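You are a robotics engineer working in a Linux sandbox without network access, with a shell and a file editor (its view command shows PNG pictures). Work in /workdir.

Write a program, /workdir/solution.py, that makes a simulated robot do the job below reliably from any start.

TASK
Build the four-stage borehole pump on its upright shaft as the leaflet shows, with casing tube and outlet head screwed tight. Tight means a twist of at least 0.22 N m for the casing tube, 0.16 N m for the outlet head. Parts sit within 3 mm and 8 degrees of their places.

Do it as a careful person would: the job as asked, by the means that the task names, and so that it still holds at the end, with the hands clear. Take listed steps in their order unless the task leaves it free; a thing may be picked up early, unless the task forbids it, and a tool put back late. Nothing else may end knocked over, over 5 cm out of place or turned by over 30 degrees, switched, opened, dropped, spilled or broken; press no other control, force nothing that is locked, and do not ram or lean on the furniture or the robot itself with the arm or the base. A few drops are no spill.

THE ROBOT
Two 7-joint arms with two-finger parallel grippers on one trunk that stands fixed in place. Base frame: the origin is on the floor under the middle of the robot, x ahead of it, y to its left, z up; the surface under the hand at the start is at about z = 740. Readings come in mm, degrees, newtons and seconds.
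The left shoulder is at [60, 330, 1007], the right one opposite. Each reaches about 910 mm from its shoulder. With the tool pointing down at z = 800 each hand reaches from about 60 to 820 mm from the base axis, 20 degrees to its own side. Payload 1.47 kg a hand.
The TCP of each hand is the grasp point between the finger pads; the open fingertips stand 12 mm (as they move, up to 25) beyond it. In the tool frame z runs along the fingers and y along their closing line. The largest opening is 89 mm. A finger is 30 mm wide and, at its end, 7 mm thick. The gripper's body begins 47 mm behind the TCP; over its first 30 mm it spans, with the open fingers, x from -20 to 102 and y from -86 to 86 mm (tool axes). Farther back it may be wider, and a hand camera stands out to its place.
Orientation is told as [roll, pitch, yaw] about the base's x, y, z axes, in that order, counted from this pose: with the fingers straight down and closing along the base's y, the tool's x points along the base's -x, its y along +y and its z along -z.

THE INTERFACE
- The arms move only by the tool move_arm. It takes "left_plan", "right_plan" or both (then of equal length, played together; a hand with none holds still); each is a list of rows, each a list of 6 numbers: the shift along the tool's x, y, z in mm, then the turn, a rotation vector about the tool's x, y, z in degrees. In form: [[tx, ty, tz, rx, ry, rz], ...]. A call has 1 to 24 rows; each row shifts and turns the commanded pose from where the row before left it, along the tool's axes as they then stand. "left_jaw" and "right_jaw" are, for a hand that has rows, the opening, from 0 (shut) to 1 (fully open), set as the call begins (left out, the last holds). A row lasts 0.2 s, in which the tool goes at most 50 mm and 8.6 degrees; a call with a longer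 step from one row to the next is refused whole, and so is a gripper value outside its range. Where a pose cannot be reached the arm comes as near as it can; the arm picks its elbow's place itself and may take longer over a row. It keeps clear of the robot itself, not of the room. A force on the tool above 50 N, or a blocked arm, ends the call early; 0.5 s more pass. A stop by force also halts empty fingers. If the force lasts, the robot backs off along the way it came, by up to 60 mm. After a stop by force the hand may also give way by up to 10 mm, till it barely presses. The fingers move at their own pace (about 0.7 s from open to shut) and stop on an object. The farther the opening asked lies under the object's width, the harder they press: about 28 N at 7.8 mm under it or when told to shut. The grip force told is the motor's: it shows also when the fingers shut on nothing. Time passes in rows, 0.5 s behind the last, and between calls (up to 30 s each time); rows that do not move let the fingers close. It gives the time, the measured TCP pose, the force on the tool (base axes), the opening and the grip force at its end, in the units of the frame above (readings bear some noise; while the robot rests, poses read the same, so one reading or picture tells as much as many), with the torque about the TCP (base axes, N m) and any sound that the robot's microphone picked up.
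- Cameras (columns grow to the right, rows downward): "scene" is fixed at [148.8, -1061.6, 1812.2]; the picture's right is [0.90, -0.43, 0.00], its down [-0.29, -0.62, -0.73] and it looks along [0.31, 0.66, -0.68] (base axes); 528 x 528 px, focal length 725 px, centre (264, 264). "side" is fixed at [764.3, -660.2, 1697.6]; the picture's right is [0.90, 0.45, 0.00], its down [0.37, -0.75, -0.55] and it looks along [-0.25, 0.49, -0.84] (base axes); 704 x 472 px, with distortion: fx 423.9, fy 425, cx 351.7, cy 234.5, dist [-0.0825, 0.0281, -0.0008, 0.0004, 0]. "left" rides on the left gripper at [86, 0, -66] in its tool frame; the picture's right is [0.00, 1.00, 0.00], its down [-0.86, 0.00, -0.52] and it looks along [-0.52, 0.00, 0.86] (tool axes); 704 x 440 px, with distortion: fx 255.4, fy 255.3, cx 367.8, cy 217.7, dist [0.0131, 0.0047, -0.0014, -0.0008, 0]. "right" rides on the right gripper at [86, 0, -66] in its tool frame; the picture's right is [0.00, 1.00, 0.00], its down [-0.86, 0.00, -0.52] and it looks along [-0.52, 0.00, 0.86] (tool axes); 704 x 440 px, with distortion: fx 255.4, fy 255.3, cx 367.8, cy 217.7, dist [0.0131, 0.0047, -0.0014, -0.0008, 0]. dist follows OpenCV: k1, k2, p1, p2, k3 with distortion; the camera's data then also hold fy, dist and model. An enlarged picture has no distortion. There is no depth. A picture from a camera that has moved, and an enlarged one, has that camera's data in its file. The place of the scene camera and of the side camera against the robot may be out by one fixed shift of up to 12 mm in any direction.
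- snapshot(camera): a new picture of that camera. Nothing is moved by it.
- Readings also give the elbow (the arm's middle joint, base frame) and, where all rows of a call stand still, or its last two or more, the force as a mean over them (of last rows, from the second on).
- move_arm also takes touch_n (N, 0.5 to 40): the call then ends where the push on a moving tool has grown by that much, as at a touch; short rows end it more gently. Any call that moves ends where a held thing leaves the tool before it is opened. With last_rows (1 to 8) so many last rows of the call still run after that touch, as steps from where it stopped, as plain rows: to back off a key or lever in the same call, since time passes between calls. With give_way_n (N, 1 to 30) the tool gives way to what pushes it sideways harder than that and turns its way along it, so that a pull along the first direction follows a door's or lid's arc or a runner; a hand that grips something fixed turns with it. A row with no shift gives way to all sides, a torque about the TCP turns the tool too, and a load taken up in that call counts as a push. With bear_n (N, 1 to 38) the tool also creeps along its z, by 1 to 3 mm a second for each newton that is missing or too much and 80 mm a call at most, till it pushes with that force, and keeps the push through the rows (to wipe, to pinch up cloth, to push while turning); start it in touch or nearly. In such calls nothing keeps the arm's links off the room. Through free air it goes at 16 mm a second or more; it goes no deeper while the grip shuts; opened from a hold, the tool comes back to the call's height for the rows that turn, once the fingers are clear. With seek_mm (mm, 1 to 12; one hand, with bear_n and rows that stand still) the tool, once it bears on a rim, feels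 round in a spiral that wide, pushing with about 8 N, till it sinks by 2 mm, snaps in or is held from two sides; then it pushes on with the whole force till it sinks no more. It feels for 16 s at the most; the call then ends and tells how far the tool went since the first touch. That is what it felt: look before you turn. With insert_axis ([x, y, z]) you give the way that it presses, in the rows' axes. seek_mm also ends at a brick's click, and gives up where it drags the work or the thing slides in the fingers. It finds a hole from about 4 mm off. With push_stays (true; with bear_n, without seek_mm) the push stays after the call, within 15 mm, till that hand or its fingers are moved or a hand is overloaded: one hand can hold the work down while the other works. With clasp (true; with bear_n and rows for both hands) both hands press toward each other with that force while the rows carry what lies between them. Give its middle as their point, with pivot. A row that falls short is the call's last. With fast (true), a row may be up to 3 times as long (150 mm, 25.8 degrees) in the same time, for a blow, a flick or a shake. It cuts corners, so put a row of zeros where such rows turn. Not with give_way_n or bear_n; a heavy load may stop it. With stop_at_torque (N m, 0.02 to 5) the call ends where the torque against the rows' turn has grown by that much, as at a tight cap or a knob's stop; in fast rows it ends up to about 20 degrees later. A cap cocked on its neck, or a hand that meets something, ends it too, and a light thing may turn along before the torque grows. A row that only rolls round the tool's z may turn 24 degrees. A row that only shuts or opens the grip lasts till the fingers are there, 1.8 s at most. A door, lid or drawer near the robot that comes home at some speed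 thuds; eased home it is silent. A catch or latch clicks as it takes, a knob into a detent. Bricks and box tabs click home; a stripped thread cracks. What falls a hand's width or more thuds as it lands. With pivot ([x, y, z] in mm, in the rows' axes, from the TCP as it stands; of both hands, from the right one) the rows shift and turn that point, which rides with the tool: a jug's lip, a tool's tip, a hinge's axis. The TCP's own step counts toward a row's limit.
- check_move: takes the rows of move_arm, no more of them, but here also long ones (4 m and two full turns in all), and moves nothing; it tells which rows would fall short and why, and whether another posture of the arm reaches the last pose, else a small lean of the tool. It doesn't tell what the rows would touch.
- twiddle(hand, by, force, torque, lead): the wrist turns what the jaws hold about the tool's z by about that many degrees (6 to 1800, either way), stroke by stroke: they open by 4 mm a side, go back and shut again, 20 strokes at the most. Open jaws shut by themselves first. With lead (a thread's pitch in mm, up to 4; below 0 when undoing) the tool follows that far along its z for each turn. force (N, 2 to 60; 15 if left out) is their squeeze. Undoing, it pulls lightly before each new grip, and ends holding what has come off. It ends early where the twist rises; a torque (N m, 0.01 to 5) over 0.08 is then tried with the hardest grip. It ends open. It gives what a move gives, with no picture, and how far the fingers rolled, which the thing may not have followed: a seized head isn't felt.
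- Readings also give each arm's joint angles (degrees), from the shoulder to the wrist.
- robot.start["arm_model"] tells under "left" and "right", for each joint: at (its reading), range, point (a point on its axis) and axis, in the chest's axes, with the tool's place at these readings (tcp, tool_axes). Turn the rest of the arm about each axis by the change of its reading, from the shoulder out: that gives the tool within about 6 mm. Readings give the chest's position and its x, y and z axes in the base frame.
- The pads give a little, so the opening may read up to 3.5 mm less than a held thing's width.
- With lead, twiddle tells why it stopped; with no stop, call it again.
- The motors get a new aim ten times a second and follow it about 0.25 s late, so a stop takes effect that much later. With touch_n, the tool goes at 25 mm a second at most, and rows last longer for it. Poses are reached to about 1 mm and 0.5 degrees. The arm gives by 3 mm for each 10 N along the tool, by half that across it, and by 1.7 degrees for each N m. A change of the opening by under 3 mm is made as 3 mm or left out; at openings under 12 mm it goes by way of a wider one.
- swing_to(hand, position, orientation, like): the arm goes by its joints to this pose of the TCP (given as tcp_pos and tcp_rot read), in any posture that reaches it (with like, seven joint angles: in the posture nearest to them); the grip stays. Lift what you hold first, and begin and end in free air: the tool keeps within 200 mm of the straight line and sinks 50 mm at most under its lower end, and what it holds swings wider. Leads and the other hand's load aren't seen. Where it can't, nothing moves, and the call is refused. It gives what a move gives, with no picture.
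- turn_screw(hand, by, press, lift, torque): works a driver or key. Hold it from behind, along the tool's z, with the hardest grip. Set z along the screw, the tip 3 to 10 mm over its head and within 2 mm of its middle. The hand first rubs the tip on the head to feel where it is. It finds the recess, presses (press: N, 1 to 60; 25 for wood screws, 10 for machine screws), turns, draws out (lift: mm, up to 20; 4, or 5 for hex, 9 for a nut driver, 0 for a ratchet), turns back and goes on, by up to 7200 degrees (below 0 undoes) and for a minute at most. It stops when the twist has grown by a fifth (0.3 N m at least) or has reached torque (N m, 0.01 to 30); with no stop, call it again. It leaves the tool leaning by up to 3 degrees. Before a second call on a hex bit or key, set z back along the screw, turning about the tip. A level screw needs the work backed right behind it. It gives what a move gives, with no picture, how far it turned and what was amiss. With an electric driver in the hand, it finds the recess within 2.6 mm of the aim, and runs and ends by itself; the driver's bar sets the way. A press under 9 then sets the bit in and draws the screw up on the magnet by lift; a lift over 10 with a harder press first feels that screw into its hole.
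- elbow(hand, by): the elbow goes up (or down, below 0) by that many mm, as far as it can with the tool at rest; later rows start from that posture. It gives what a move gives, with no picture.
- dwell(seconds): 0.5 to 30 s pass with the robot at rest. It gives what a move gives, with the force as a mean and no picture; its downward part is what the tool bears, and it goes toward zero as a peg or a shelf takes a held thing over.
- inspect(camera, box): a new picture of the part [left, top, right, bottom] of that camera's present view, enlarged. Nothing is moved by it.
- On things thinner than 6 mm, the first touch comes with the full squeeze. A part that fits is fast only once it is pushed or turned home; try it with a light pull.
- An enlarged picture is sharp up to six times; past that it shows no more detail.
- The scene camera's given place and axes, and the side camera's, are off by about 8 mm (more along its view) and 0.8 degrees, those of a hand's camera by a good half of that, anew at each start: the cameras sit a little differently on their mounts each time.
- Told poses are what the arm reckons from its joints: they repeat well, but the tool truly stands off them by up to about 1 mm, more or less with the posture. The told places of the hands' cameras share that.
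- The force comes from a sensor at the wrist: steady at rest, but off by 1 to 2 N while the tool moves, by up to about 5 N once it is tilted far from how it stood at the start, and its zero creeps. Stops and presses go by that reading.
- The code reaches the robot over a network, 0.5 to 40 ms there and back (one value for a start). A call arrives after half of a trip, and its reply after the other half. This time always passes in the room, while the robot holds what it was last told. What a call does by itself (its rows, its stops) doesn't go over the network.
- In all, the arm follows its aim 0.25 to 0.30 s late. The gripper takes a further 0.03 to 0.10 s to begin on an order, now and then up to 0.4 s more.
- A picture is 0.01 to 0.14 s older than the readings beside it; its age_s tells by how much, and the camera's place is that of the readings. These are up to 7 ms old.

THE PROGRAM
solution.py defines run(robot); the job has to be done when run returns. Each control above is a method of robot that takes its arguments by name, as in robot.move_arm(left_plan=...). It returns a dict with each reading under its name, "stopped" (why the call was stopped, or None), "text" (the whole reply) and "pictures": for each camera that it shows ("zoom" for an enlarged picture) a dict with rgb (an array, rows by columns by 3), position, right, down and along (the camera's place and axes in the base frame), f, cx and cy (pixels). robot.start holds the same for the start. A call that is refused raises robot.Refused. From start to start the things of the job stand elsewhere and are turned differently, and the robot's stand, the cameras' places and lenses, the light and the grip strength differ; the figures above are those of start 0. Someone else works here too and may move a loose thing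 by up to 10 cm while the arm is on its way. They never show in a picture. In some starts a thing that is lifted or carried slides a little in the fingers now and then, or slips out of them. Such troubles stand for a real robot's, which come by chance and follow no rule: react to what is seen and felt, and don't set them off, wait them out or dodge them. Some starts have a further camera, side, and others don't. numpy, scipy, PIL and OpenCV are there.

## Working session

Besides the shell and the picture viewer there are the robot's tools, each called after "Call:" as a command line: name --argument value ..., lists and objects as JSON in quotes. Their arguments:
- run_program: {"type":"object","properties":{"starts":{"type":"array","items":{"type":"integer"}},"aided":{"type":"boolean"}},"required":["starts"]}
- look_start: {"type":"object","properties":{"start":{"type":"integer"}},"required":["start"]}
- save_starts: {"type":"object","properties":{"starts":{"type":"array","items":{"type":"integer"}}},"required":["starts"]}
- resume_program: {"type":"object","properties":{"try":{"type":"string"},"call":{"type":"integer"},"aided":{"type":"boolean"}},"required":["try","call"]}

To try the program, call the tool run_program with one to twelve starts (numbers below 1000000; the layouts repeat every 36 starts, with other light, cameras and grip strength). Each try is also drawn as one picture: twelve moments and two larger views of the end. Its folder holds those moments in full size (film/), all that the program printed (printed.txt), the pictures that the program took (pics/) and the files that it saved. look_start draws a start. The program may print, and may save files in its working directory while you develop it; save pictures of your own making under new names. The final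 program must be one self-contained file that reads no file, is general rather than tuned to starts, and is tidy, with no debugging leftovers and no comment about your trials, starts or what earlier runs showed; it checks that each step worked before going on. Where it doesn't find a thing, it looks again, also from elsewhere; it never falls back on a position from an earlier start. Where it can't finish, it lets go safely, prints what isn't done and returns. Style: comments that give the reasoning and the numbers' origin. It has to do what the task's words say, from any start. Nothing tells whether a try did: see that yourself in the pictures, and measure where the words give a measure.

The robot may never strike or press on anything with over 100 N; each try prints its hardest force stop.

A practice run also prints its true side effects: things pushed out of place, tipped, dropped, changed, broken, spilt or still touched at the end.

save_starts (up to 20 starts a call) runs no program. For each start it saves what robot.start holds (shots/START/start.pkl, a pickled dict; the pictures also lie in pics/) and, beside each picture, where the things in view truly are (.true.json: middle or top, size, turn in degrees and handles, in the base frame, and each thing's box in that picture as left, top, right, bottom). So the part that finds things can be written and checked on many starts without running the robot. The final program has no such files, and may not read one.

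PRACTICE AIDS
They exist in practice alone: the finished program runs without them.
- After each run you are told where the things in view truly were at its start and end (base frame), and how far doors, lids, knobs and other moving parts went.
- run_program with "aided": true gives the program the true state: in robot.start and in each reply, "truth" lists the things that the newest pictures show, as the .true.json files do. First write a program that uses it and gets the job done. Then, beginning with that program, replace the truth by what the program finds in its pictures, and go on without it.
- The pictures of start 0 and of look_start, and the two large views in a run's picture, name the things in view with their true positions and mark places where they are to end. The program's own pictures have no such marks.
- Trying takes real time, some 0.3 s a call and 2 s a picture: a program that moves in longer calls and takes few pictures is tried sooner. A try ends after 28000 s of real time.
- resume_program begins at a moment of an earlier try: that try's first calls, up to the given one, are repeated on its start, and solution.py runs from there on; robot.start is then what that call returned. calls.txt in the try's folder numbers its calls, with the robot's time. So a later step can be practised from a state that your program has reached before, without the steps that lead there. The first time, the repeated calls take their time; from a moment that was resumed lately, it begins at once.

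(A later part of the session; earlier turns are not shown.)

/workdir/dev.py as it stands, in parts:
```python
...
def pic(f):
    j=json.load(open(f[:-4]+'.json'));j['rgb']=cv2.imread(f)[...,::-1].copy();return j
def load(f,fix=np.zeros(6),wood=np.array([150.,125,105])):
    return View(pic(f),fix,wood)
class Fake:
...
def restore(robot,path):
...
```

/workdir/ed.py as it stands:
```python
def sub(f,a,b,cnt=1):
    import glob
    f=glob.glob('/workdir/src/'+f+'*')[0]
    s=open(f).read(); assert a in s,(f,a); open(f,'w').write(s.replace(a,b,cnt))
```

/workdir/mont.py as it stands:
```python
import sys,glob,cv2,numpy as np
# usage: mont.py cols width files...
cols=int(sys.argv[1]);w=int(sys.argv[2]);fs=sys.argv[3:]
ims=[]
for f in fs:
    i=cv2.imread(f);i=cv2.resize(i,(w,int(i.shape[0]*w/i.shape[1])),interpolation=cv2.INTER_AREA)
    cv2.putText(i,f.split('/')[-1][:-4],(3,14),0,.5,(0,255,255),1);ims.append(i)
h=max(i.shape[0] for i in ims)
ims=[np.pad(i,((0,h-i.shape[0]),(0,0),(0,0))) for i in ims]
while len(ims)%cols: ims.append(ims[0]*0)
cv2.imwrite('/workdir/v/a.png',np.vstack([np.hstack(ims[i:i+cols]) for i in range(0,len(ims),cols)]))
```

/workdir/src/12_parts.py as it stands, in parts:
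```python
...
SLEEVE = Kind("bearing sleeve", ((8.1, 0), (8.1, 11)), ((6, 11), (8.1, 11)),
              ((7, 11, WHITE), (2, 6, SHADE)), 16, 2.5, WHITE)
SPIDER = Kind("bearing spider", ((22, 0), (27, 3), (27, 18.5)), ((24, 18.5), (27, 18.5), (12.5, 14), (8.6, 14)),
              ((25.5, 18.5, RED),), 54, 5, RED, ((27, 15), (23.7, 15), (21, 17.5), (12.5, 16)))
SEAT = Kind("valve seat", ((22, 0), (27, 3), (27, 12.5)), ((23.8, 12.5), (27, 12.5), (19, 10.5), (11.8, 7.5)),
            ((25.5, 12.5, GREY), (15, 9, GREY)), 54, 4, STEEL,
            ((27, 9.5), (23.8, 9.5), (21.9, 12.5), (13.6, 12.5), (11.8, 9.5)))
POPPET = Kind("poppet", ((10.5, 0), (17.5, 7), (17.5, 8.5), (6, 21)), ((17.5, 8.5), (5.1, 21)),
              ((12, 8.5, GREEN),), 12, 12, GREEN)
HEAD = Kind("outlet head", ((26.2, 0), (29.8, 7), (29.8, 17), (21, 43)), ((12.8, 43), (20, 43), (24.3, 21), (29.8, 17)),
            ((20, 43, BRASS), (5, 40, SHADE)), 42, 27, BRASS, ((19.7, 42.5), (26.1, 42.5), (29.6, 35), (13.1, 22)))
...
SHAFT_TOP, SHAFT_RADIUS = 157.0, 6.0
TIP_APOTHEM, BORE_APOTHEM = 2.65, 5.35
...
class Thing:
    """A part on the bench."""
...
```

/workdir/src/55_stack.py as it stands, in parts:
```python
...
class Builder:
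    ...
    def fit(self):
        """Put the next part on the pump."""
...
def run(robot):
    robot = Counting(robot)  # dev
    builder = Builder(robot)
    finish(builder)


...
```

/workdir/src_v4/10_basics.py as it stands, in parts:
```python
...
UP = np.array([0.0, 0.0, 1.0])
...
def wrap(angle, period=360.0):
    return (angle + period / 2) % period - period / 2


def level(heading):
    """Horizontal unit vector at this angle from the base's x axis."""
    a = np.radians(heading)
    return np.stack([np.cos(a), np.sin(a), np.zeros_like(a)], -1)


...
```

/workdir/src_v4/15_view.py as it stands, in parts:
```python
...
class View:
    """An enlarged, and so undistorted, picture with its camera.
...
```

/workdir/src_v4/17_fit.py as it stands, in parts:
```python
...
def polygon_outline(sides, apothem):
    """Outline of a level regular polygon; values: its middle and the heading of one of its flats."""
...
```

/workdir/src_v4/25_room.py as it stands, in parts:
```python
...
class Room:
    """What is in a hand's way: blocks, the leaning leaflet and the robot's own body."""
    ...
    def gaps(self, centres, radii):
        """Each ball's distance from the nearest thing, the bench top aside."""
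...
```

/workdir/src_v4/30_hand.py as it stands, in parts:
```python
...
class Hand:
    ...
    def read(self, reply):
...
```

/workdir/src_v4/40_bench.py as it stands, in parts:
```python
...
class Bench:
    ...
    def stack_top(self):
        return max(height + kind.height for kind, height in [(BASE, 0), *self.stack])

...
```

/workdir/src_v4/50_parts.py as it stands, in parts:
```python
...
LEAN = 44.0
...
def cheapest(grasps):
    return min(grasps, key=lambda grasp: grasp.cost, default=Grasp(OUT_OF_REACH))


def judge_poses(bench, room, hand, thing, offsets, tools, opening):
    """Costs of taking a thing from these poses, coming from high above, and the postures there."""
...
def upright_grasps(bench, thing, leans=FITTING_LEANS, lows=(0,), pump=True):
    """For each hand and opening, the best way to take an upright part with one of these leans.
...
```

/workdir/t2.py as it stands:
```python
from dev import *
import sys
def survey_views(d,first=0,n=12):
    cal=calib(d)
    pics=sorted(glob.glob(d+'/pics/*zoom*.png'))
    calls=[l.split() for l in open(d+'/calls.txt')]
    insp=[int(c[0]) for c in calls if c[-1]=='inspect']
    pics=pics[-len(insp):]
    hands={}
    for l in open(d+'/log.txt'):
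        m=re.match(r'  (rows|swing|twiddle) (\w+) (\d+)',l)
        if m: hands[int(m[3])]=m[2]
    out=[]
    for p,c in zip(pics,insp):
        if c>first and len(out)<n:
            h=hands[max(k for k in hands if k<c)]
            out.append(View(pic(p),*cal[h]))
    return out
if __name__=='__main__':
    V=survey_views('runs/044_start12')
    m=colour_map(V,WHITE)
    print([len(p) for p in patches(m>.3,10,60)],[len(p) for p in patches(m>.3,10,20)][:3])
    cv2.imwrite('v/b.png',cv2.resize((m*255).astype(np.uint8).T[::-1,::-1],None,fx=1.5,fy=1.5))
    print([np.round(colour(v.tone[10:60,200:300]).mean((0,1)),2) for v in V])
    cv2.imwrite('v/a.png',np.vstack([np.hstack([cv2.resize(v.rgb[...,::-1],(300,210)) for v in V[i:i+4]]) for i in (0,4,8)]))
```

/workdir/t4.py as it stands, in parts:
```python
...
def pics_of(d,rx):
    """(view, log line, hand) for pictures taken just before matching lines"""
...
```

```bash
cd /workdir; cat t8.py; ls runs/062_start38 | head; grep -n "SETBACK\|SET DOWN\|stood" runs/062_start38/log.txt | head -40
```

```text
from t4 import *
import sys
P=pics_of(sys.argv[1],sys.argv[2])
for p in P: print(p[0],p[2])
subprocess.run(['python','mont.py','3','440']+[p[0] for p in P][:9])
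calls.txt
ck_0fi_0.pkl
ck_10fi_208.pkl
ck_11fi_226.pkl
ck_12fi_244.pkl
ck_13fi_263.pkl
ck_14fi_324.pkl
ck_15fi_357.pkl
ck_16fi_421.pkl
ck_17fi_440.pkl
458:SETBACK fit the stage diffuser the pump's axis does not show
461:SET DOWN stage diffuser 8.54 [560.0, -60.0, 740.0] 177.0 [0.0, -0.0, 1.0]
464:  stood [0.64, -0.4, -0.14]
535:SET DOWN bearing sleeve 3.98 [700.0, 120.0, 740.0] 75.0 [0.0, -0.0, 1.0]
539:  stood [0.33, -0.04, -0.31]
597:SETBACK fit the bearing spider it slipped out of the fingers
729:SET DOWN casing tube 17.15 [420.0, 280.0, 740.0] 205.0 [0.0, 0.0, 1.0]
733:  stood [-1.45, -0.05, 1.6]
740:SETBACK fit the casing tube it is not where it was
777:SET DOWN casing tube 8.7 [560.0, 300.0, 740.0] 75.0 [0.0, -0.0, 1.0]
781:  stood [0.4, -0.57, 2.41]
852:SET DOWN outlet head 27.15 [640.0, -160.0, 740.0] 205.3 [-0.0, 0.0, 1.0]
855:  stood [0.42, 0.67, -0.34]
876:SET DOWN casing tube 31.37 [560.0, 300.0, 740.0] 205.0 [-0.0, 0.0, -1.0]
879:  stood [0.41, -0.03, -0.7]
896:SET DOWN casing tube 4.28 [560.0, 300.0, 740.0] 75.0 [0.26, 0.97, -0.0]
900:  stood [0.73, -0.47, -0.81]
916:SET DOWN casing tube 11.23 [560.0, 320.0, 740.0] 75.0 [-0.0, -0.0, 1.0]
920:  stood [0.36, 0.18, 0.14]
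988:SETBACK fit the outlet head it slipped out of the fingers
1046:SETBACK fit the outlet head it is not where it was
1110:SETBACK fit the outlet head the arm does not reach
1167:SETBACK fit the outlet head it is not where it was
1231:SETBACK fit the outlet head the arm does not reach
1295:SETBACK fit the outlet head the arm does not reach
1359:SETBACK fit the outlet head the arm does not reach
1421:SETBACK fit the outlet head the left hand finds no clear way
1590:SETBACK fit the outlet head it is not where it was
1647:SETBACK fit the outlet head it is not where it was
```

```bash
cd /workdir; sed -n '440,460p;712,745p' runs/062_start38/log.txt | cut -c1-260; cat t4.py | head -40
```

```text
  swing left 265 422.8 2.04 tcp [390.5, -110.4, 946.4] err [-0.11, -0.26, -0.42] j [74, 14, 0, 124, 93, -32, -61] F [-0.1, 0.5, 0.2] w 88.8  
  picture left [398.36, -114.61, 751.3] 43
  faces 0.87 0.53
  located [0.96, -1.56, 0.0] 0.87 True
  picture left [399.32, -116.17, 751.3] 110
  rows left 268 424.7 3 {'left_jaw': 0.7882882882882883} tcp [391.5, -112.3, 844.4] err [-0.07, -0.61, -0.42] j [70, 27, 2, 133, 58, -38, -23] F [-0.2, -0.2, -0.4] w 69.5  
  rows left 269 428.3 2 {'touch_n': 6.0} tcp [391.6, -111.8, 770.0] err [0.03, -0.11, 0.18] j [66, 40, 5, 132, 46, -46, -11] F [-0.4, 0.0, 0.1] w 69.5  
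  picture left [399.32, -116.17, 751.3] 37
  located [-0.49, -0.3, 0.0] 0.94 True
  rows left 271 429.9 1 {'left_jaw': 0.0} tcp [391.6, -111.7, 769.9] err [0.03, -0.01, 0.08] j [66, 40, 5, 132, 46, -46, -11] F [-0.4, 0.0, 0.0] w 53.5  
  shut 53.5
  rows left 272 431.4 5 {} tcp [391.8, -111.0, 947.0] err [0.23, 0.69, -0.0] j [75, 14, -1, 124, 93, -32, -62] F [0.0, 0.0, -0.5] w 53.5  
  carry 30.0 1.39
  rows left 273 433.4 6 {} tcp [514.2, 88.6, 942.5] err [0.33, -0.1, 0.6] j [61, 11, -10, 129, 96, -35, -56] F [0.0, 0.1, 0.0] w 53.5  
  picture left [522.79, 88.54, 923.88] 37
  held [-0.64, -1.09, 0.0] 0.9
  picture left [565.51, 88.7, 897.0] 15
  axis left [-2.77, -2.96, 0.0] -21.11 0.38
SETBACK fit the stage diffuser the pump's axis does not show
  rows right 276 434.4 1 {'right_jaw': 1.0} tcp [379.9, -449.8, 1099.9] err [-0.1, 0.2, -0.1] j [-21, -39, 0, 133, 0, 71, -1] F [-0.1, 0.2, 0.3] w 88.5  
  rows left 277 435.2 1 {} tcp [514.5, 88.1, 947.6] err [0.63, -0.6, 0.62] j [61, 11, -10, 128, 97, -36, -58] F [-0.1, 0.1, -0.6] w 53.5  
  rows right 457 702.7 1 {'right_jaw': 1.0} tcp [548.6, 91.4, 973.2] err [-1.07, -0.83, -0.09] j [72, 21, -25, 103, -44, 40, 87] F [-0.2, -0.3, 1.0] w 88.8  
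  picture right [565.01, 89.73, 925.0] 29.5
  placed [0.78, 0.63, 0.0] 0.96
CHECKPOINT 18fi 458
TAKE casing tube [611.07, -304.01, 740.0] [-0.7, 0.71, 0.0] right heading -45.42 lean 40.0 76 19.77
  swing right 459 711.6 2.55 tcp [588.2, -281.5, 981.6] err [-0.46, -0.23, -0.46] j [32, 0, -15, 124, -50, 47, 94] F [0.3, -0.4, 0.6] w 88.8  
  picture right [611.07, -304.01, 770.0] 85.0
  turned by 0.0
  located [-0.59, 0.3, 0.0] 0.61 True
  picture right [610.48, -303.71, 770.0] 110
  rows right 462 713.2 4 {'right_jaw': 0.8558558558558559} tcp [588.0, -281.7, 852.3] err [-0.07, -0.73, 0.24] j [30, 14, -17, 128, -64, 34, 113] F [0.1, -0.5, 0.8] w 76.0  
  picture right [610.48, -303.71, 770.0] 94.0
  turned by -0.04
  located [-1.38, 0.59, 0.0] 0.45 True
  rows right 464 716.9 2 {'touch_n': 6.0} tcp [586.7, -280.5, 776.6] err [0.02, -0.12, -0.46] j [28, 25, -16, 125, -74, 29, 127] F [0.2, -0.6, 0.8] w 76.0  
  rows right 465 718.4 1 {'right_jaw': 0.0} tcp [586.6, -280.4, 777.7] err [-0.08, -0.02, 0.64] j [28, 25, -16, 126, -74, 29, 127] F [0.0, -0.8, 0.9] w 59.5  
  shut 59.5
SET DOWN casing tube 17.15 [420.0, 280.0, 740.0] 205.0 [0.0, 0.0, 1.0]
  rows right 466 720.9 6 {} tcp [585.7, -279.9, 983.1] err [-0.98, 0.48, 0.4] j [27, 0, -11, 124, -50, 48, 94] F [-0.1, -0.5, -1.9] w 59.5  
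  rows right 467 724.7 15 {} tcp [420.7, 272.7, 1045.6] err [-1.21, 0.16, -0.37] j [38, 26, 16, 87, 47, 46, 99] F [-1.4, 0.1, -1.9] w 59.5  
  rows right 468 733.8 6 {'touch_n': 6.0} tcp [420.5, 272.5, 842.6] err [-1.41, -0.04, 23.63] j [37, 42, 19, 93, 62, 31, 73] F [-1.0, 0.0, -1.4] w 59.5 TOUCH 
  stood [-1.45, -0.05, 1.6]
  rows right 469 735.0 1 {'right_jaw': 1.0} tcp [421.1, 271.9, 843.3] err [0.6, -0.6, 0.7] j [37, 42, 19, 93, 62, 31, 73] F [-0.8, -1.2, 1.4] w 88.8  
  rows right 470 736.2 3 {} tcp [420.7, 272.6, 929.8] err [0.2, 0.1, -1.17] j [38, 33, 16, 93, 56, 37, 84] F [-1.2, 0.5, 0.3] w 88.8  
TAKE casing tube [418.55, 279.95, 740.0] [0.0, 0.0, 1.0] right heading 112.5 lean 44.0 75.5 0.55
  swing right 471 740.5 2.5 tcp [421.1, 274.5, 1079.1] err [0.3, -0.02, 0.35] j [36, 32, 20, 70, 32, 61, -74] F [-0.6, 0.6, 0.5] w 88.8  
  picture right [418.55, 279.95, 878.0] 46
  located [-3.56, 0.22, 0.0] 0.09 False
SETBACK fit the casing tube it is not where it was
  rows right 473 741.3 1 {'right_jaw': 1.0} tcp [421.0, 274.5, 1078.7] err [0.2, -0.02, -0.05] j [36, 32, 20, 70, 32, 61, -74] F [-0.9, 0.1, 0.7] w 88.8  
  rows left 474 742.1 1 {'left_jaw': 1.0} tcp [380.3, 449.8, 1100.2] err [0.3, -0.2, 0.2] j [-20, -39, 0, 134, 0, 70, 0] F [-0.3, 0.6, 0.1] w 88.8  
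  swing right 475 744.9 0.22 tcp [365.9, -384.1, 1050.2] err [-0.68, -0.72, 0.13] j [-10, -42, 2, 141, -2, 71, 22] F [0.1, 0.0, 0.3] w 88.8  
  swing right 477 746.9 0.59 tcp [679.4, -377.8, 1032.8] err [-0.01, 0.15, -0.05] j [-2, 16, 0, 90, -5, 58, 19] F [0.0, -0.1, 0.3] w 88.8  
  swing right 479 750.0 5.67 tcp [548.5, -363.6, 972.8] err [-0.3, -0.1, -0.05] j [-17, 4, 6, 113, 18, 65, -98] F [0.0, -0.3, 0.4] w 88.8  
from t2 import *
import subprocess
def pics_of(d,rx):
    """(view, log line, hand) for pictures taken just before matching lines"""
    cal=calib(d);pics=sorted(p for p in glob.glob(d+'/pics/*zoom*.png'))
    calls=[l.split() for l in open(d+'/calls.txt')]
    insp=[int(c[0]) for c in calls if c[-1]=='inspect']
    n=0;out=[];last=None
    for l in open(d+'/log.txt'):
        m=re.match(r'  (rows|swing|twiddle) \w+ (\d+)',l)
        if m: n=int(m[2])
        if l.startswith('  picture'): n+=1;last=l
        if re.search(rx,l) and n in insp:
            h=last.split()[1];f=pics[insp.index(n)-len(insp)]
            out.append((f,cal[h],l.strip(),np.array(eval(re.findall(r'\[.*?\]',last)[0])),float(last.split()[-1])))
    return out
K={k.name:k for k in LOOSE_KINDS}
if __name__=='__main__':
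  for d in ('runs/044_start0','runs/044_start6','runs/044_start12'):
    P=pics_of(d,'^CLOSE')
    for name,grp in itertools.groupby(P,lambda p:' '.join(p[2].split()[1:3])):
        grp=list(grp);k=K[name];V=[View(pic(p[0]),*p[1]) for p in grp]
        foot,sc=fit(V,round_outline([(27,k.height-2.8),(22.4,k.height)]),at_height(grp[0][3],BENCH),(6,6,0))
        R,Z=np.meshgrid(np.arange(7,28.5,.1),np.arange(0,k.height+3,.25))
        pts=foot+R.ravel()[:,None,None]*level(np.arange(0,360,5.))+Z.ravel()[:,None,None]*UP
        on=foot+R.ravel()[:,None,None]*level(np.arange(0,360,5.)+1)+Z.ravel()[:,None,None]*UP
        S=np.mean([on_edges(v,pts,on,v.slopes,.75).mean(-1) for v in V],0).reshape(R.shape)
        pk=np.argwhere((S==maximum_filter(S,(17,7)))&(S>.1))
        print(d[-7:],name,len(V),round(sc,2),[(round(R[i,j],1),Z[i,j],round(S[i,j],2)) for i,j in sorted(map(tuple,pk),key=lambda p:-S[p])[:7]])
```

```bash
cd /workdir; python t8.py runs/062_start38 'axis left \[-2.77|located \[-3.56, 0.22'
```

```text
runs/062_start38/pics/1158_zoom.png axis left [-2.77, -2.96, 0.0] -21.11 0.38
runs/062_start38/pics/1319_zoom.png located [-3.56, 0.22, 0.0] 0.09 False
```

View /workdir/v/a.png

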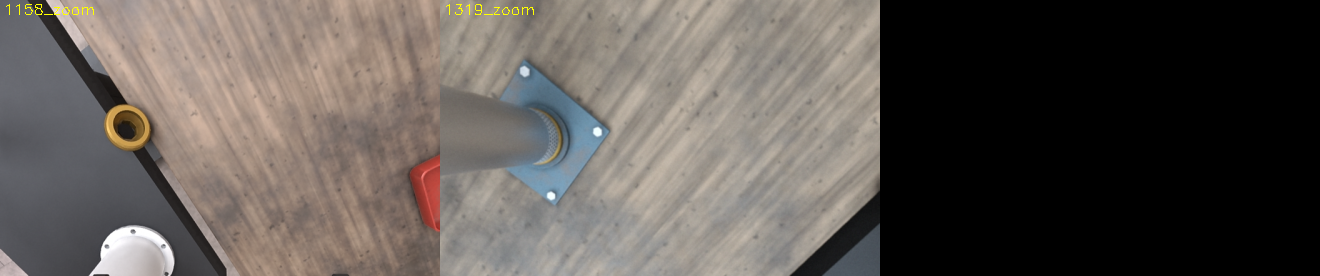

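```bash
cd /workdir; ls runs/062_start38/pics | grep png | wc -l; ls runs/062_start38/pics | grep png | head -5;  ls runs/062_start38/pics | grep png | tail -3; grep -c inspect runs/062_start38/calls.txt; sed -n '273,278p' runs/062_start38/calls.txt; ls runs/062_start38/pics | grep png | sed 's/.*_//' | sort | uniq -c
```

```text
565
000_left.png
000_right.png
000_scene.png
000_side.png
006_zoom.png
994_zoom.png
997_zoom.png
999_zoom.png
561
273 433.4 s move_arm
274 433.4 s inspect
275 433.6 s inspect
276 434.4 s move_arm
277 435.2 s move_arm
278 437.0 s move_arm
      1 left.png
      1 right.png
      1 scene.png
      1 side.png
    561 zoom.png
```

```bash
cd /workdir; sed -i "s#pics=sorted(p for p in glob.glob(d+'/pics/\*zoom\*.png'))#pics=sorted(glob.glob(d+'/pics/*zoom*.png'),key=lambda p:int(p.split('/')[-1].split('_')[0]))#" t4.py; python t8.py runs/062_start38 'axis left \[-2.77|located \[-3.56, 0.22|held \[-0.64, -1.09'
```

```text
runs/062_start38/pics/309_zoom.png held [-0.64, -1.09, 0.0] 0.9
runs/062_start38/pics/310_zoom.png axis left [-2.77, -2.96, 0.0] -21.11 0.38
runs/062_start38/pics/517_zoom.png located [-3.56, 0.22, 0.0] 0.09 False
```

View /workdir/v/a.png

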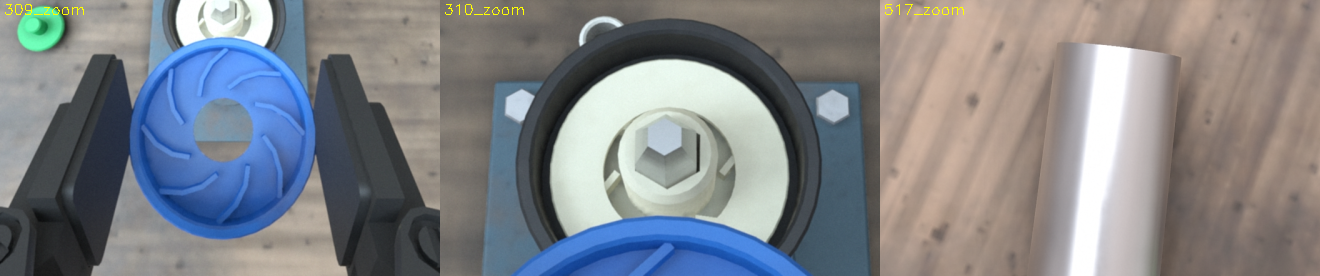

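```bash
cd /workdir; cat > t13.py <<'E'
import glob,re
for f in sorted(glob.glob('runs/0[3-6]*/log.txt')):
    L=open(f).read().split('\n');lean=None
    for i,l in enumerate(L):
        if l.startswith('TAKE casing tube'):
            m=re.search(r'lean (\S+)',l); lean=m and m[1]; lying='[0.0, 0.0, 1.0]' not in l and '0.0, -1.0]' not in l
        if l.startswith('SET DOWN casing tube') and lean and lying:
            st=[x for x in L[i:i+8] if 'stood' in x]
            nx=[x for x in L[i:i+18] if 'located' in x]
            print(f.split('/')[1],lean,l.split()[4:9],st[0].strip() if st else None,nx[0].strip() if nx else None)
E
python t13.py | sort -k2,2n | cut -c1-170
```

```text
042_start9 -22.0 ['6.31', '[400.0,', '-80.0,', '740.0]', '90.0'] stood [0.35, -0.32, 1.32] located [-0.89, 0.74, 0.0] 0.96 True
045_start9 -22.0 ['6.34', '[400.0,', '-80.0,', '740.0]', '90.0'] stood [-0.46, 0.46, 1.03] located [-0.22, 0.89, 0.0] 0.96 True
051_start5 -22.0 ['5.21', '[640.0,', '-360.0,', '740.0]', '90.0'] stood [0.18, -0.19, 0.07] located [0.07, 0.15, 0.0] 0.97 True
053_start3 -22.0 ['10.52', '[580.0,', '320.0,', '740.0]', '205.0'] stood [0.13, 1.17, 0.36] located [2.44, 0.81, 0.0] 0.96 True
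053_start7 -22.0 ['8.07', '[560.0,', '-320.0,', '740.0]', '75.0'] stood [-0.08, -0.3, 0.94] located [-0.89, 0.44, 0.0] 0.97 True
053_start7 -22.0 ['9.43', '[600.0,', '240.0,', '740.0]', '75.0'] stood [0.07, -0.63, 1.39] located [-0.44, 0.44, 0.0] 0.97 True
054_start8 -22.0 ['8.1', '[560.0,', '220.0,', '740.0]', '205.0'] stood [-0.86, 0.49, 0.75] located [-0.74, -1.56, 0.0] 0.97 True
058_start19 -22.0 ['11.28', '[560.0,', '180.0,', '740.0]', '205.0'] None None
062_start38 -22.0 ['11.23', '[560.0,', '320.0,', '740.0]', '75.0'] stood [0.36, 0.18, 0.14] located [1.93, -1.85, 0.0] 0.96 True
062_start38 -22.0 ['8.7', '[560.0,', '300.0,', '740.0]', '75.0'] stood [0.4, -0.57, 2.41] located [1.56, -1.85, 0.0] 0.96 True
031_start3 -12.0 ['5.74', '[700.0,', '-280.0,', '740.0]', '90.0'] stood [0.58, 0.62, 3.47] located [-0.22, -0.22, 0.0] 0.98 True
053_start3 -12.0 ['14.7', '[480.0,', '-240.0,', '740.0]', '75.0'] None None
053_start3 -12.0 ['16.79', '[480.0,', '-240.0,', '740.0]', '75.0'] None None
058_start11 -12.0 ['5.98', '[560.0,', '-180.0,', '740.0]', '75.0'] stood [0.02, -0.22, -0.09] located [-0.96, -0.96, 0.0] 0.96 True
036_start9 0.0 ['5.95', '[560.0,', '-260.0,', '740.0]', '90.0'] stood [0.53, -0.23, 3.22] located [-1.19, 0.37, 0.0] 0.97 True
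058_start12 0.0 ['7.44', '[640.0,', '-300.0,', '740.0]', '75.0'] stood [0.62, 0.83, 0.08] located [-1.63, -0.89, 0.0] 0.96 True
062_start45 0.0 ['13.76', '[540.0,', '-340.0,', '740.0]', '75.0'] stood [0.31, -0.73, -0.05] located [-0.74, 0.59, 0.0] 0.97 True
030_start1 30.0 ['1.62', '[440.0,', '-380.0,', '740.0]', '205.0'] stood [0.39, 1.16, 0.69] None
031_start13 30.0 ['1.06', '[580.0,', '-400.0,', '740.0]', '205.0'] stood [0.72, 0.14, -2.16] located [-0.81, -0.96, 0.0] 0.96 True
031_start2 30.0 ['2.77', '[420.0,', '-160.0,', '740.0]', '90.0'] stood [0.76, -0.78, 1.96] located [-0.37, 1.33, 0.0] 0.97 True
037_start9 30.0 ['0.98', '[560.0,', '-300.0,', '740.0]', '205.0'] stood [0.68, 0.87, 0.57] located [-0.44, -0.59, 0.0] 0.97 True
038_start9 30.0 ['2.22', '[600.0,', '-360.0,', '740.0]', '205.0'] stood [-0.38, -0.44, 0.68] located [-0.67, -0.96, 0.0] 0.97 True
045_start12 30.0 ['0.9', '[520.0,', '-220.0,', '740.0]', '205.0'] stood [-0.09, -0.11, 0.57] located [-1.78, 0.59, 0.0] 0.95 True
045_start2 30.0 ['1.45', '[400.0,', '-180.0,', '740.0]', '205.0'] stood [-0.12, -0.69, -1.89] located [-0.07, 1.11, 0.0] 0.97 True
045_start4 30.0 ['0.95', '[620.0,', '-400.0,', '740.0]', '205.0'] stood [0.13, -0.47, 4.07] located [0.81, -0.81, 0.0] 0.96 True
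045_start9 30.0 ['1.2', '[400.0,', '-160.0,', '740.0]', '205.0'] stood [-0.01, 0.72, 0.04] located [-0.52, 1.19, 0.0] 0.96 True
049_start12 30.0 ['1.31', '[460.0,', '-20.0,', '740.0]', '205.0'] stood [1.18, 0.08, -0.03] located [-1.78, 0.44, 0.0] 0.96 True
051_start10 30.0 ['0.83', '[580.0,', '-400.0,', '740.0]', '90.0'] stood [0.02, -0.4, 0.17] located [0.15, -0.96, 0.0] 0.97 True
051_start5 30.0 ['1.67', '[400.0,', '100.0,', '740.0]', '90.0'] stood [-0.2, -0.03, -1.0] located [0.3, -0.3, 0.0] 0.97 True
051_start6 30.0 ['0.97', '[540.0,', '-360.0,', '740.0]', '205.0'] stood [0.67, -0.04, -0.97] located [0.44, 0.22, 0.0] 0.97 True
051_start6 30.0 ['1.14', '[400.0,', '200.0,', '740.0]', '90.0'] stood [0.12, 0.69, -1.13] located [1.11, 0.37, 0.0] 0.97 True
051_start8 30.0 ['2.08', '[400.0,', '-20.0,', '740.0]', '90.0'] stood [0.12, 0.04, 0.32] located [-2.3, -0.44, 0.0] 0.96 True
054_start8 30.0 ['3.19', '[640.0,', '320.0,', '740.0]', '75.0'] stood [0.44, 0.23, 0.25] located [-2.81, 2.52, 0.0] 0.96 True
058_start0 30.0 ['14.59', '[420.0,', '-400.0,', '740.0]', '205.0'] stood [0.58, 0.06, -1.71] located [0.37, 0.15, 0.0] 0.97 True
058_start11 30.0 ['3.0', '[560.0,', '-300.0,', '740.0]', '75.0'] stood [-0.28, -0.1, -0.36] located [-0.3, -0.67, 0.0] 0.97 True
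058_start16 30.0 ['3.91', '[580.0,', '-320.0,', '740.0]', '75.0'] stood [-0.22, -0.59, -0.75] located [-0.59, 0.52, 0.0] 0.97 True
058_start18 30.0 ['7.0', '[500.0,', '-360.0,', '740.0]', '75.0'] stood [-0.5, -0.09, -2.02] located [-1.04, -0.67, 0.0] 0.96 True
059_start0 30.0 ['14.48', '[420.0,', '-400.0,', '740.0]', '205.0'] stood [-0.76, 0.7, -1.86] located [0.74, 0.22, 0.0] 0.96 True
062_start37 30.0 ['20.0', '[560.0,', '-280.0,', '740.0]', '177.0'] stood [1.08, -0.41, -0.56] None
062_start40 30.0 ['3.26', '[640.0,', '300.0,', '740.0]', '75.0'] stood [0.37, 0.3, -1.4] located [0.52, -1.26, 0.0] 0.96 True
062_start40 30.0 ['4.19', '[540.0,', '-340.0,', '740.0]', '75.0'] None None
062_start40 30.0 ['5.33', '[540.0,', '-340.0,', '740.0]', '75.0'] stood [0.54, 0.49, -1.51] located [-0.22, -1.78, 0.0] 0.97 True
062_start46 30.0 ['5.72', '[580.0,', '-320.0,', '740.0]', '205.0'] stood [0.17, -0.23, -0.73] located [0.96, 0.37, 0.0] 0.96 True
045_start2 40.0 ['0.81', '[580.0,', '-300.0,', '740.0]', '90.0'] stood [-0.69, 0.79, 1.23] located [-5.19, 2.52, 0.0] 0.97 True
045_start9 40.0 ['2.42', '[500.0,', '-300.0,', '740.0]', '205.0'] stood [0.5, -0.03, -0.79] located [-0.89, 0.59, 0.0] 0.96 True
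053_start3 40.0 ['10.93', '[480.0,', '-240.0,', '740.0]', '75.0'] None None
058_start14 40.0 ['6.43', '[560.0,', '-320.0,', '740.0]', '75.0'] stood [-0.53, 0.18, -0.14] located [0.89, -1.26, 0.0] 0.97 True
058_start19 40.0 ['6.95', '[640.0,', '100.0,', '740.0]', '205.0'] stood [0.29, -0.1, -0.08] located [-0.52, -0.81, 0.0] 0.96 True
062_start38 40.0 ['17.15', '[420.0,', '280.0,', '740.0]', '205.0'] stood [-1.45, -0.05, 1.6] located [-3.56, 0.22, 0.0] 0.09 False
062_start45 40.0 ['16.17', '[640.0,', '-280.0,', '740.0]', '75.0'] None None
036_start9 44.0 ['24.83', '[440.0,', '-200.0,', '740.0]', '205.0'] stood [0.91, -0.49, -0.06] None
036_start9 44.0 ['26.13', '[420.0,', '-180.0,', '740.0]', '205.0'] stood [-0.24, 0.02, -0.03] None
031_start3 45.0 ['0.86', '[560.0,', '-300.0,', '740.0]', '90.0'] stood [0.15, 1.1, 2.91] located [0.37, 4.81, 0.0] 0.16 False
031_start7 45.0 ['0.7', '[560.0,', '-340.0,', '740.0]', '90.0'] stood [-0.28, -1.16, 1.27] located [-2.59, -0.44, 0.0] 0.97 True
031_start9 45.0 ['6.08', '[480.0,', '-300.0,', '740.0]', '205.0'] stood [-0.1, 0.46, 5.16] located [-8.89, -4.0, 0.0] 0.04 False
```

```bash
cd /workdir; cat t2.py | head -30; grep -h "^  axis" runs/05[1-9]*/log.txt runs/06*/log.txt | awk '{print $NF}' | sort -n | head -20 | tr '\n' ' '; grep -h "^  axis" runs/05[1-9]*/log.txt runs/06*/log.txt | wc -l
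```

```text
from dev import *
import sys
def survey_views(d,first=0,n=12):
    cal=calib(d)
    pics=sorted(glob.glob(d+'/pics/*zoom*.png'))
    calls=[l.split() for l in open(d+'/calls.txt')]
    insp=[int(c[0]) for c in calls if c[-1]=='inspect']
    pics=pics[-len(insp):]
    hands={}
    for l in open(d+'/log.txt'):
        m=re.match(r'  (rows|swing|twiddle) (\w+) (\d+)',l)
        if m: hands[int(m[3])]=m[2]
    out=[]
    for p,c in zip(pics,insp):
        if c>first and len(out)<n:
            h=hands[max(k for k in hands if k<c)]
            out.append(View(pic(p),*cal[h]))
    return out
if __name__=='__main__':
    V=survey_views('runs/044_start12')
    m=colour_map(V,WHITE)
    print([len(p) for p in patches(m>.3,10,60)],[len(p) for p in patches(m>.3,10,20)][:3])
    cv2.imwrite('v/b.png',cv2.resize((m*255).astype(np.uint8).T[::-1,::-1],None,fx=1.5,fy=1.5))
    print([np.round(colour(v.tone[10:60,200:300]).mean((0,1)),2) for v in V])
    cv2.imwrite('v/a.png',np.vstack([np.hstack([cv2.resize(v.rgb[...,::-1],(300,210)) for v in V[i:i+4]]) for i in (0,4,8)]))
0.24 0.25 0.28 0.3 0.32 0.38 0.38 0.39 0.4 0.41 0.41 0.41 0.43 0.43 0.44 0.46 0.48 0.52 0.53 0.55 597
```

```bash
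cd /workdir; cat > t14.py <<'E'
from t4 import *
import pickle
A=[]
for d in sorted(glob.glob('runs/05[1-48]_*')+glob.glob('runs/062_*')):
    if not os.path.exists(d+'/log.txt'): continue
    try: P=pics_of(d,'^  axis')
    except Exception as e: print(d,e); continue
    for p in P:
        if p[4]==15: A.append(p)
print(len(A))
pickle.dump(A,open('axis.pkl','wb'))
low=[p for p in A if float(p[2].split()[-1])<0.6]
for p in low: print(p[0],p[2])
subprocess.run(['python','mont.py','4','330']+[p[0] for p in low][:12])
E
sed -i '1a import os' t14.py; python t14.py
```

```text
325
runs/062_start38/pics/310_zoom.png axis left [-2.77, -2.96, 0.0] -21.11 0.38
```

View /workdir/v/a.png

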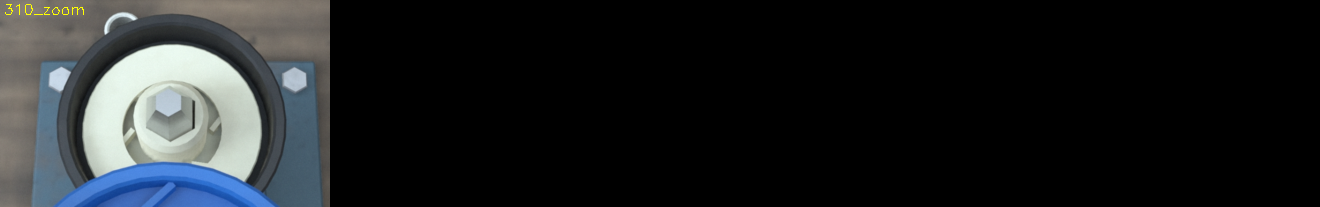

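```bash
cd /workdir; cat > t15.py <<'E'
from t4 import *
import pickle,time
A=pickle.load(open('axis.pkl','rb'))
rng=np.random.default_rng(0)
out=polygon_outline(6,TIP_APOTHEM)
bad=Counter();T=Counter()
for p in A[::2]+[a for a in A if '38/pics/310' in a[0]]:
    v=View(pic(p[0]),*p[1])
    ref=max((fit([v],out,(*(p[3]+[dx,dy,0]),h),(2,2,0,15)) for dx in (-2,2) for dy in (-2,2) for h in (0,30)),key=lambda r:r[1])
    for k in range(3):
        s=ref[0][:3]+np.r_[rng.uniform(-3,3,2),0] if k else p[3]
        for name,f in dict(one=lambda:fit([v],out,(*s,0),(4,4,0,30)),
                 three=lambda:max((fit([v],out,(*s,h),(4,4,0,9)) for h in (0,20,40)),key=lambda r:r[1]),
                 quad=lambda:max((fit([v],out,(*(s+[dx,dy,0]),0),(2,2,0,30)) for dx in (-2,2) for dy in (-2,2)),key=lambda r:r[1])).items():
            t=time.time();r=f();T[name]+=time.time()-t
            if np.linalg.norm(r[0][:2]-ref[0][:2])>.4 or abs(wrap(r[0][3]-ref[0][3],60))>3: bad[name]+=1;print(p[0],name,k,np.round(r[0]-ref[0],1),round(r[1],2),round(ref[1],2))
print(bad,T)
E
python t15.py | tail -30
```

```text
runs/062_start38/pics/310_zoom.png one 0 [ -4.4  -2.7   0.  -51.3] 0.38 0.75
runs/062_start38/pics/310_zoom.png three 0 [-4.3 -2.8  0.   5.1] 0.37 0.75
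Counter({'one': 1, 'three': 1}) Counter({'quad': 37.49310326576233, 'three': 35.33087682723999, 'one': 11.764452457427979})
```

```bash
cd /workdir; cp -r src src_v5; python - <<'E'
from ed import sub
sub('55','''            start = *(axis + SHAFT_TOP * UP), 0
            (*seen, self.flats), score = fit([view], polygon_outline(6, TIP_APOTHEM), start, (4, 4, 0, 30))
''','''            # The tip is small against the 4 mm that it may be off, so the search is made in quarters.
            fits = [fit([view], polygon_outline(6, TIP_APOTHEM), (*(axis + [x, y, SHAFT_TOP]), 0), (2, 2, 0, 30))
                    for x in (-2, 2) for y in (-2, 2)]
            (*seen, self.flats), score = max(fits, key=lambda result: result[1])
''')
sub('50','''        costs, joints = judge_poses(bench, room, hand, thing, offsets, tools, width + 16)
''','''        costs, joints = judge_poses(bench, room, hand, thing, offsets, tools, width + 16)
        costs += hold.place
''')
E
grep -n "SETBACK\|NUDGE\|TAKE bearing sleeve\|bearing sleeve \[" runs/062_start49/log.txt | cut -c1-200 | tail -30; ls runs/062_start49/*.pkl | tail -30; cat dev.py
```

```text
809:TAKE bearing sleeve [638.82, -27.03, 740.0] [0.0, 0.0, 1.0] right heading 90.0 lean 44.0 32 15.51
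824:INJECT bearing sleeve [668.93, -32.91, 815.09]
828:SETBACK fit the bearing sleeve it slipped out of the fingers
855:    bearing sleeve [605.34, -27.38, 745.0] 0.93 [0.0, 0.0, 1.0]
857:NUDGE bearing sleeve [605.34, -27.38, 745.0] left [-0.87, -0.5, 0.0] [-0.35, -0.6, -0.72] 695.64
858:SETBACK fit the bearing sleeve it cannot be reached
885:    bearing sleeve [605.2, -27.42, 745.0] 0.93 [0.0, 0.0, 1.0]
887:NUDGE bearing sleeve [605.2, -27.42, 745.0] right [-1.0, 0.0, 0.0] [0.0, 0.69, -0.72] 712.81
888:SETBACK fit the bearing sleeve it cannot be reached
914:    bearing sleeve [605.18, -27.35, 745.0] 0.93 [0.0, 0.0, 1.0]
916:NUDGE bearing sleeve [605.18, -27.35, 745.0] right [-1.0, 0.0, 0.0] [0.0, 0.69, -0.72] 713.0
917:SETBACK fit the bearing sleeve it cannot be reached
943:    bearing sleeve [605.36, -27.59, 745.0] 0.93 [0.0, 0.0, 1.0]
945:NUDGE bearing sleeve [605.36, -27.59, 745.0] left [-0.87, -0.5, 0.0] [-0.35, -0.6, -0.72] 695.31
946:SETBACK fit the bearing sleeve it cannot be reached
972:    bearing sleeve [605.12, -27.3, 745.0] 0.93 [0.0, 0.0, 1.0]
974:NUDGE bearing sleeve [605.12, -27.3, 745.0] right [-1.0, 0.0, 0.0] [0.0, 0.69, -0.72] 713.19
975:SETBACK fit the bearing sleeve it cannot be reached
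1001:    bearing sleeve [605.28, -27.34, 745.0] 0.93 [0.0, 0.0, 1.0]
1003:NUDGE bearing sleeve [605.28, -27.34, 745.0] left [-0.87, -0.5, 0.0] [-0.35, -0.6, -0.72] 695.91
1004:SETBACK fit the bearing sleeve it cannot be reached
1030:    bearing sleeve [605.3, -27.37, 745.0] 0.94 [0.0, 0.0, 1.0]
1032:NUDGE bearing sleeve [605.3, -27.37, 745.0] left [-0.87, -0.5, 0.0] [-0.35, -0.6, -0.72] 695.82
1033:SETBACK fit the bearing sleeve it cannot be reached
1059:    bearing sleeve [605.19, -27.37, 745.0] 0.92 [0.0, 0.0, 1.0]
1061:NUDGE bearing sleeve [605.19, -27.37, 745.0] right [-1.0, 0.0, 0.0] [0.0, 0.69, -0.72] 712.94
1062:SETBACK fit the bearing sleeve it cannot be reached
1088:    bearing sleeve [605.41, -27.41, 745.0] 0.92 [0.0, 0.0, 1.0]
1090:NUDGE bearing sleeve [605.41, -27.41, 745.0] left [-0.87, -0.5, 0.0] [-0.35, -0.6, -0.72] 695.36
1091:SETBACK fit the bearing sleeve it cannot be reached
runs/062_start49/ck_0fi_0.pkl
runs/062_start49/ck_10fi_355.pkl
runs/062_start49/ck_11fi_443.pkl
runs/062_start49/ck_12fi_461.pkl
runs/062_start49/ck_13fi_480.pkl
runs/062_start49/ck_14fi_537.pkl
runs/062_start49/ck_1fi_45.pkl
runs/062_start49/ck_2fi_62.pkl
runs/062_start49/ck_3fi_117.pkl
runs/062_start49/ck_4fi_134.pkl
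runs/062_start49/ck_5fi_193.pkl
runs/062_start49/ck_6fi_212.pkl
runs/062_start49/ck_7fi_232.pkl
runs/062_start49/ck_8fi_249.pkl
runs/062_start49/ck_9fi_337.pkl
import glob
for _f in sorted(glob.glob('/workdir/src/[1-8]*.py')): exec(compile(open(_f).read(),_f,'exec'))
import json,time,pickle,os
def pic(f):
    j=json.load(open(f[:-4]+'.json'));j['rgb']=cv2.imread(f)[...,::-1].copy();return j
def load(f,fix=np.zeros(6),wood=np.array([150.,125,105])):
    return View(pic(f),fix,wood)
class Fake:
    Refused=ValueError
    def __init__(s,n=0):
        s.start=pickle.load(open(f'/workdir/shots/{n}/start.pkl','rb'))
def truth(s):
    names={}
    for f in glob.glob(f'/workdir/shots/{s}/pics/*.true.json'):
        for t in json.load(open(f))['things']:
            names[(t['name'],tuple(t['centre']))]=t
    return list(names.values())
np.set_printoptions(precision=2,suppress=True,linewidth=200)
def bench_of(s):
    f=Fake(s);B=Bench([Hand(f,'right'),Hand(f,'left')])
    T,B.axis,B.leaflet,B.fixtures=pickle.load(open(f'/workdir/map{s}.pkl','rb'))
    K={k.name:k for k in LOOSE_KINDS};B.things=[Thing(K[n],p,UP.copy() if h is None else level(h)) for n,p,h in T];return B
import re
def calib(d):
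    o={}
    for l in open(d+'/log.txt'):
        if l.startswith('calibrated'):
            a=re.findall(r'\[.*?\]',l);o[l.split()[1]]=(np.array(eval(a[0])),np.array(eval(a[1])))
    return o
class Counting:
    """counts the calls, so that checkpoints know their number"""
    def __init__(s,robot,n=0): s.r=robot;s.n=n;s.start=robot.start;s.Refused=robot.Refused
    def __getattr__(s,k):
        f=getattr(s.r,k)
        def g(**a):
            o=f(**a);s.n+=1
            return o
        return g
import io
class _P(pickle.Pickler):
    def persistent_id(s,o):
        if isinstance(o,Counting): return ('robot',)
        if isinstance(o,Kind): return ('kind',o.name)
        if isinstance(o,type) and globals().get(o.__name__) is o and o.__module__ not in ('numpy',): return ('cls',o.__name__)
def checkpoint(b,tag):
    r=b.hands[0].robot
    with open(f'ck_{tag}_{r.n}.pkl','wb') as f: _P(f).dump(freeze(b))
    note('CHECKPOINT',tag,r.n)
def freeze(b):
    B=dict(b.bench.__dict__);B.pop('hands');B['things']=[dict(t.__dict__) for t in B['things']];B['lifted']=[]
    return dict(hands=[{k:v for k,v in h.__dict__.items() if k not in('chain','camera','grip')} for h in b.hands],cams=[{k:(v if k!='rgb' else v.shape) for k,v in h.camera.items()} for h in b.hands],grips=[h.grip and h.grip.__dict__ for h in b.hands],chains=[h.chain.__dict__ for h in b.hands],bench=B,b={k:v for k,v in b.__dict__.items() if k not in('hands','bench')})
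def restore(robot,path):
    path=sorted(glob.glob(path),key=lambda p:int(p[:-4].split('_')[-1]))[0]
    r=Counting(robot,int(path[:-4].split('_')[-1]))
    class U(pickle.Unpickler):
        def persistent_load(s,p):
            if p[0]=='robot': return r
            if p[0]=='kind': return next(k for k in globals().values() if isinstance(k,Kind) and k.name==p[1])
            return globals()[p[1]]
    d=U(open(path,'rb')).load()
    b=Builder.__new__(Builder);b.__dict__.update(d['b']);b.hands=[]
    for h,c,cam,g in zip(d['hands'],d['chains'],d['cams'],d['grips']):
        H=Hand.__new__(Hand);H.__dict__.update(h);H.chain=Chain.__new__(Chain);H.chain.__dict__.update(c);b.hands.append(H)
        H.camera=dict(cam,rgb=np.zeros(cam['rgb'],np.uint8));H.grip=g and Grip(**g)
    if 'steps' in d['b']:
        n=len(STEPS)-len(b.__dict__.pop('steps'));b.loose=bool(b.loose);b.unwanted=b.undone=0
        d['bench'].pop('stack_top');d['bench']['stack']=list(STEPS[:n])
        if n>18 and not b.loose: d['bench']['stack'][18]=(TUBE,51.6-4.3)
        for t in d['bench']['things']:
            h=t.pop('heading');t['axis']=UP.copy() if h is None else level(h)
    b.bench=Bench(b.hands);b.bench.__dict__.update(d['bench']);b.bench.things=[Thing(**{k:v for k,v in t.items() if k!='bad'}) for t in d['bench']['things']]
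    return b
def resumed(robot,path):
    b=restore(robot,path)
    st=robot.start
    if 'right_tcp_pos' not in st: st=robot.dwell(seconds=0.5)
    for h in b.hands: h.read(st);h.aim=h.tcp,h.tool
    return b

def which(robot):
    return min(range(20),key=lambda n:np.linalg.norm(np.array(Fake(n).start['right_tcp_pos'])-robot.start['right_tcp_pos']))

def dropping(seed,p,kinds=None):
    """fault injection: now and then a carried part is let go half way"""
    rng=np.random.default_rng(seed);orig=Hand.rows
    def rows(s,rows,opening=None,**o):
        if s.grip and not o and opening is None and len(rows)>=2 and any(map(any,rows)) and rng.random()<(p if kinds is None else kinds.get(s.grip.kind,p)):
            k=int(rng.integers(1,len(rows)));orig(s,rows[:k]);g=s.grip
            note('INJECT',g.kind.name,s.bottom())
            s.grip=None;s.aim=s.tcp,s.tool
            orig(s,STILL,min(g.width+14,88));s.grip=g;orig(s,STILL,0.)
            return
        orig(s,rows,opening,**o)
    Hand.rows=rows
```

```bash
cd /workdir; python - <<'E'
from ed import sub
sub('50','''        costs += hold.place
''','''        costs += max(hold.place - 15, 0)      # the farther from its middle, the more a tube droops
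''')
E
cat > t16.py <<'E'
from dev import *
b=restore(Fake(13),'runs/062_start49/ck_14fi_*.pkl');B=b.bench
print(B.axis,B.stack_top(),[(t.kind.name,t.foot) for t in B.things])
B.things=[t for t in B.things if t.kind is not SLEEVE]
for kind in (SLEEVE,POPPET,SPIDER,HEAD,SEAT):
  for r in (0,5,12,22):
    out=[]
    for a in range(0,360,45):
        foot=B.axis+(35+kind.radius+r)*level(a);foot[2]+=5*(Room(B.plate).gaps(foot+UP,0)<0)
        t=Thing(kind,foot)
        c1=cheapest(upright_grasps(B,t,(LEAN,31,20,12,4),(0,6.5)))
        c2=cheapest(upright_grasps(B,t,(LEAN,62,54,31,20,12,4),(0,6.5)))
        out.append(f'{c1.cost:4.0f}/{c2.cost:4.0f}')
    print(kind.name[:10],r,*out)
t=Thing(SLEEVE,np.array([605.3,-27.4,745]));print(np.linalg.norm((t.foot-B.axis)[:2]))
for L in (4,20,31,44,54,62): print(L,cheapest(upright_grasps(B,t,(L,),(0,6.5))).cost)
E
python t16.py
```

```text
[566.29  -9.9  740.  ] 147.3 [('valve seat', array([771.56, 324.33, 740.  ])), ('bearing sleeve', array([638.82, -27.03, 740.  ])), ('outlet head', array([ 491.55, -309.27,  740.  ])), ('poppet', array([704.73, 143.79, 740.  ])), ('bearing spider', array([500.11, 246.95, 740.  ])), ('casing tube', array([ 740.78, -443.09,  740.  ]))]
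bearing sl 0 1000/1000 1000/  30 1000/  21 1000/  21 1000/  24 1000/  20 1000/  21 1000/  27
bearing sl 5 1000/1000 1000/  18 1000/  18 1000/  17 1000/  20 1000/  17 1000/  19 1000/  18
bearing sl 12 1000/  37 1000/  18 1000/  18 1000/  17 1000/  17 1000/  17 1000/  18 1000/  18
bearing sl 22   17/  17    8/   7   12/   9    8/   6   18/  13   17/  17   16/  13   18/  18
poppet 0 1000/  27   31/   3   30/   3   30/   2   32/   3   30/   2   30/   3   30/   3
poppet 5   21/   7   15/   3   15/   3   15/   2   16/   2   15/   2   15/   3   15/   3
poppet 12    2/   2    1/   1    2/   2    3/   2    3/   2    3/   2    1/   1    3/   3
poppet 22    1/   1    1/   1    1/   1    2/   2    2/   2    1/   1    1/   1    1/   1
bearing sp 0 1000/1000   13/   3   15/   5   13/   2   19/   7   13/   1   17/   7   13/   3
bearing sp 5 1000/  38    2/   2    5/   4    4/   1    7/   5    3/   2    5/   4    3/   3
bearing sp 12   23/  14    1/   1    2/   2    2/   1    2/   1    1/   1    2/   2    1/   1
bearing sp 22    5/   5    1/   1    2/   2    2/   1    2/   2    1/   1    2/   2    1/   1
outlet hea 0 1000/  17    1/   1    1/   1    2/   2    2/   2    1/   1    2/   2    1/   1
outlet hea 5   10/   6    1/   1    1/   1    2/   2    2/   2    1/   1    1/   1    1/   1
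outlet hea 12    1/   1    1/   1    1/   1    2/   2    2/   2    1/   1    1/   1    1/   1
outlet hea 22    1/   1    1/   1    1/   1    2/   2    2/   2    1/   1    1/   1    1/   1
valve seat 0 1000/1000   13/   4   17/   7   13/   1   20/   8   13/   1   20/   8   13/   3
valve seat 5 1000/  39    3/   3    5/   4    4/   1    7/   6    3/   2    5/   4    3/   3
valve seat 12   30/  16    1/   1    2/   2    2/   1    2/   1    1/   1    2/   2    1/   1
valve seat 22    6/   6    1/   1    2/   2    2/   1    2/   2    1/   1    2/   2    1/   1
42.75102922516135
4 1005.0
20 1003.0
31 1001.625
44 1000.0
54 1001.25
62 1002.25
```

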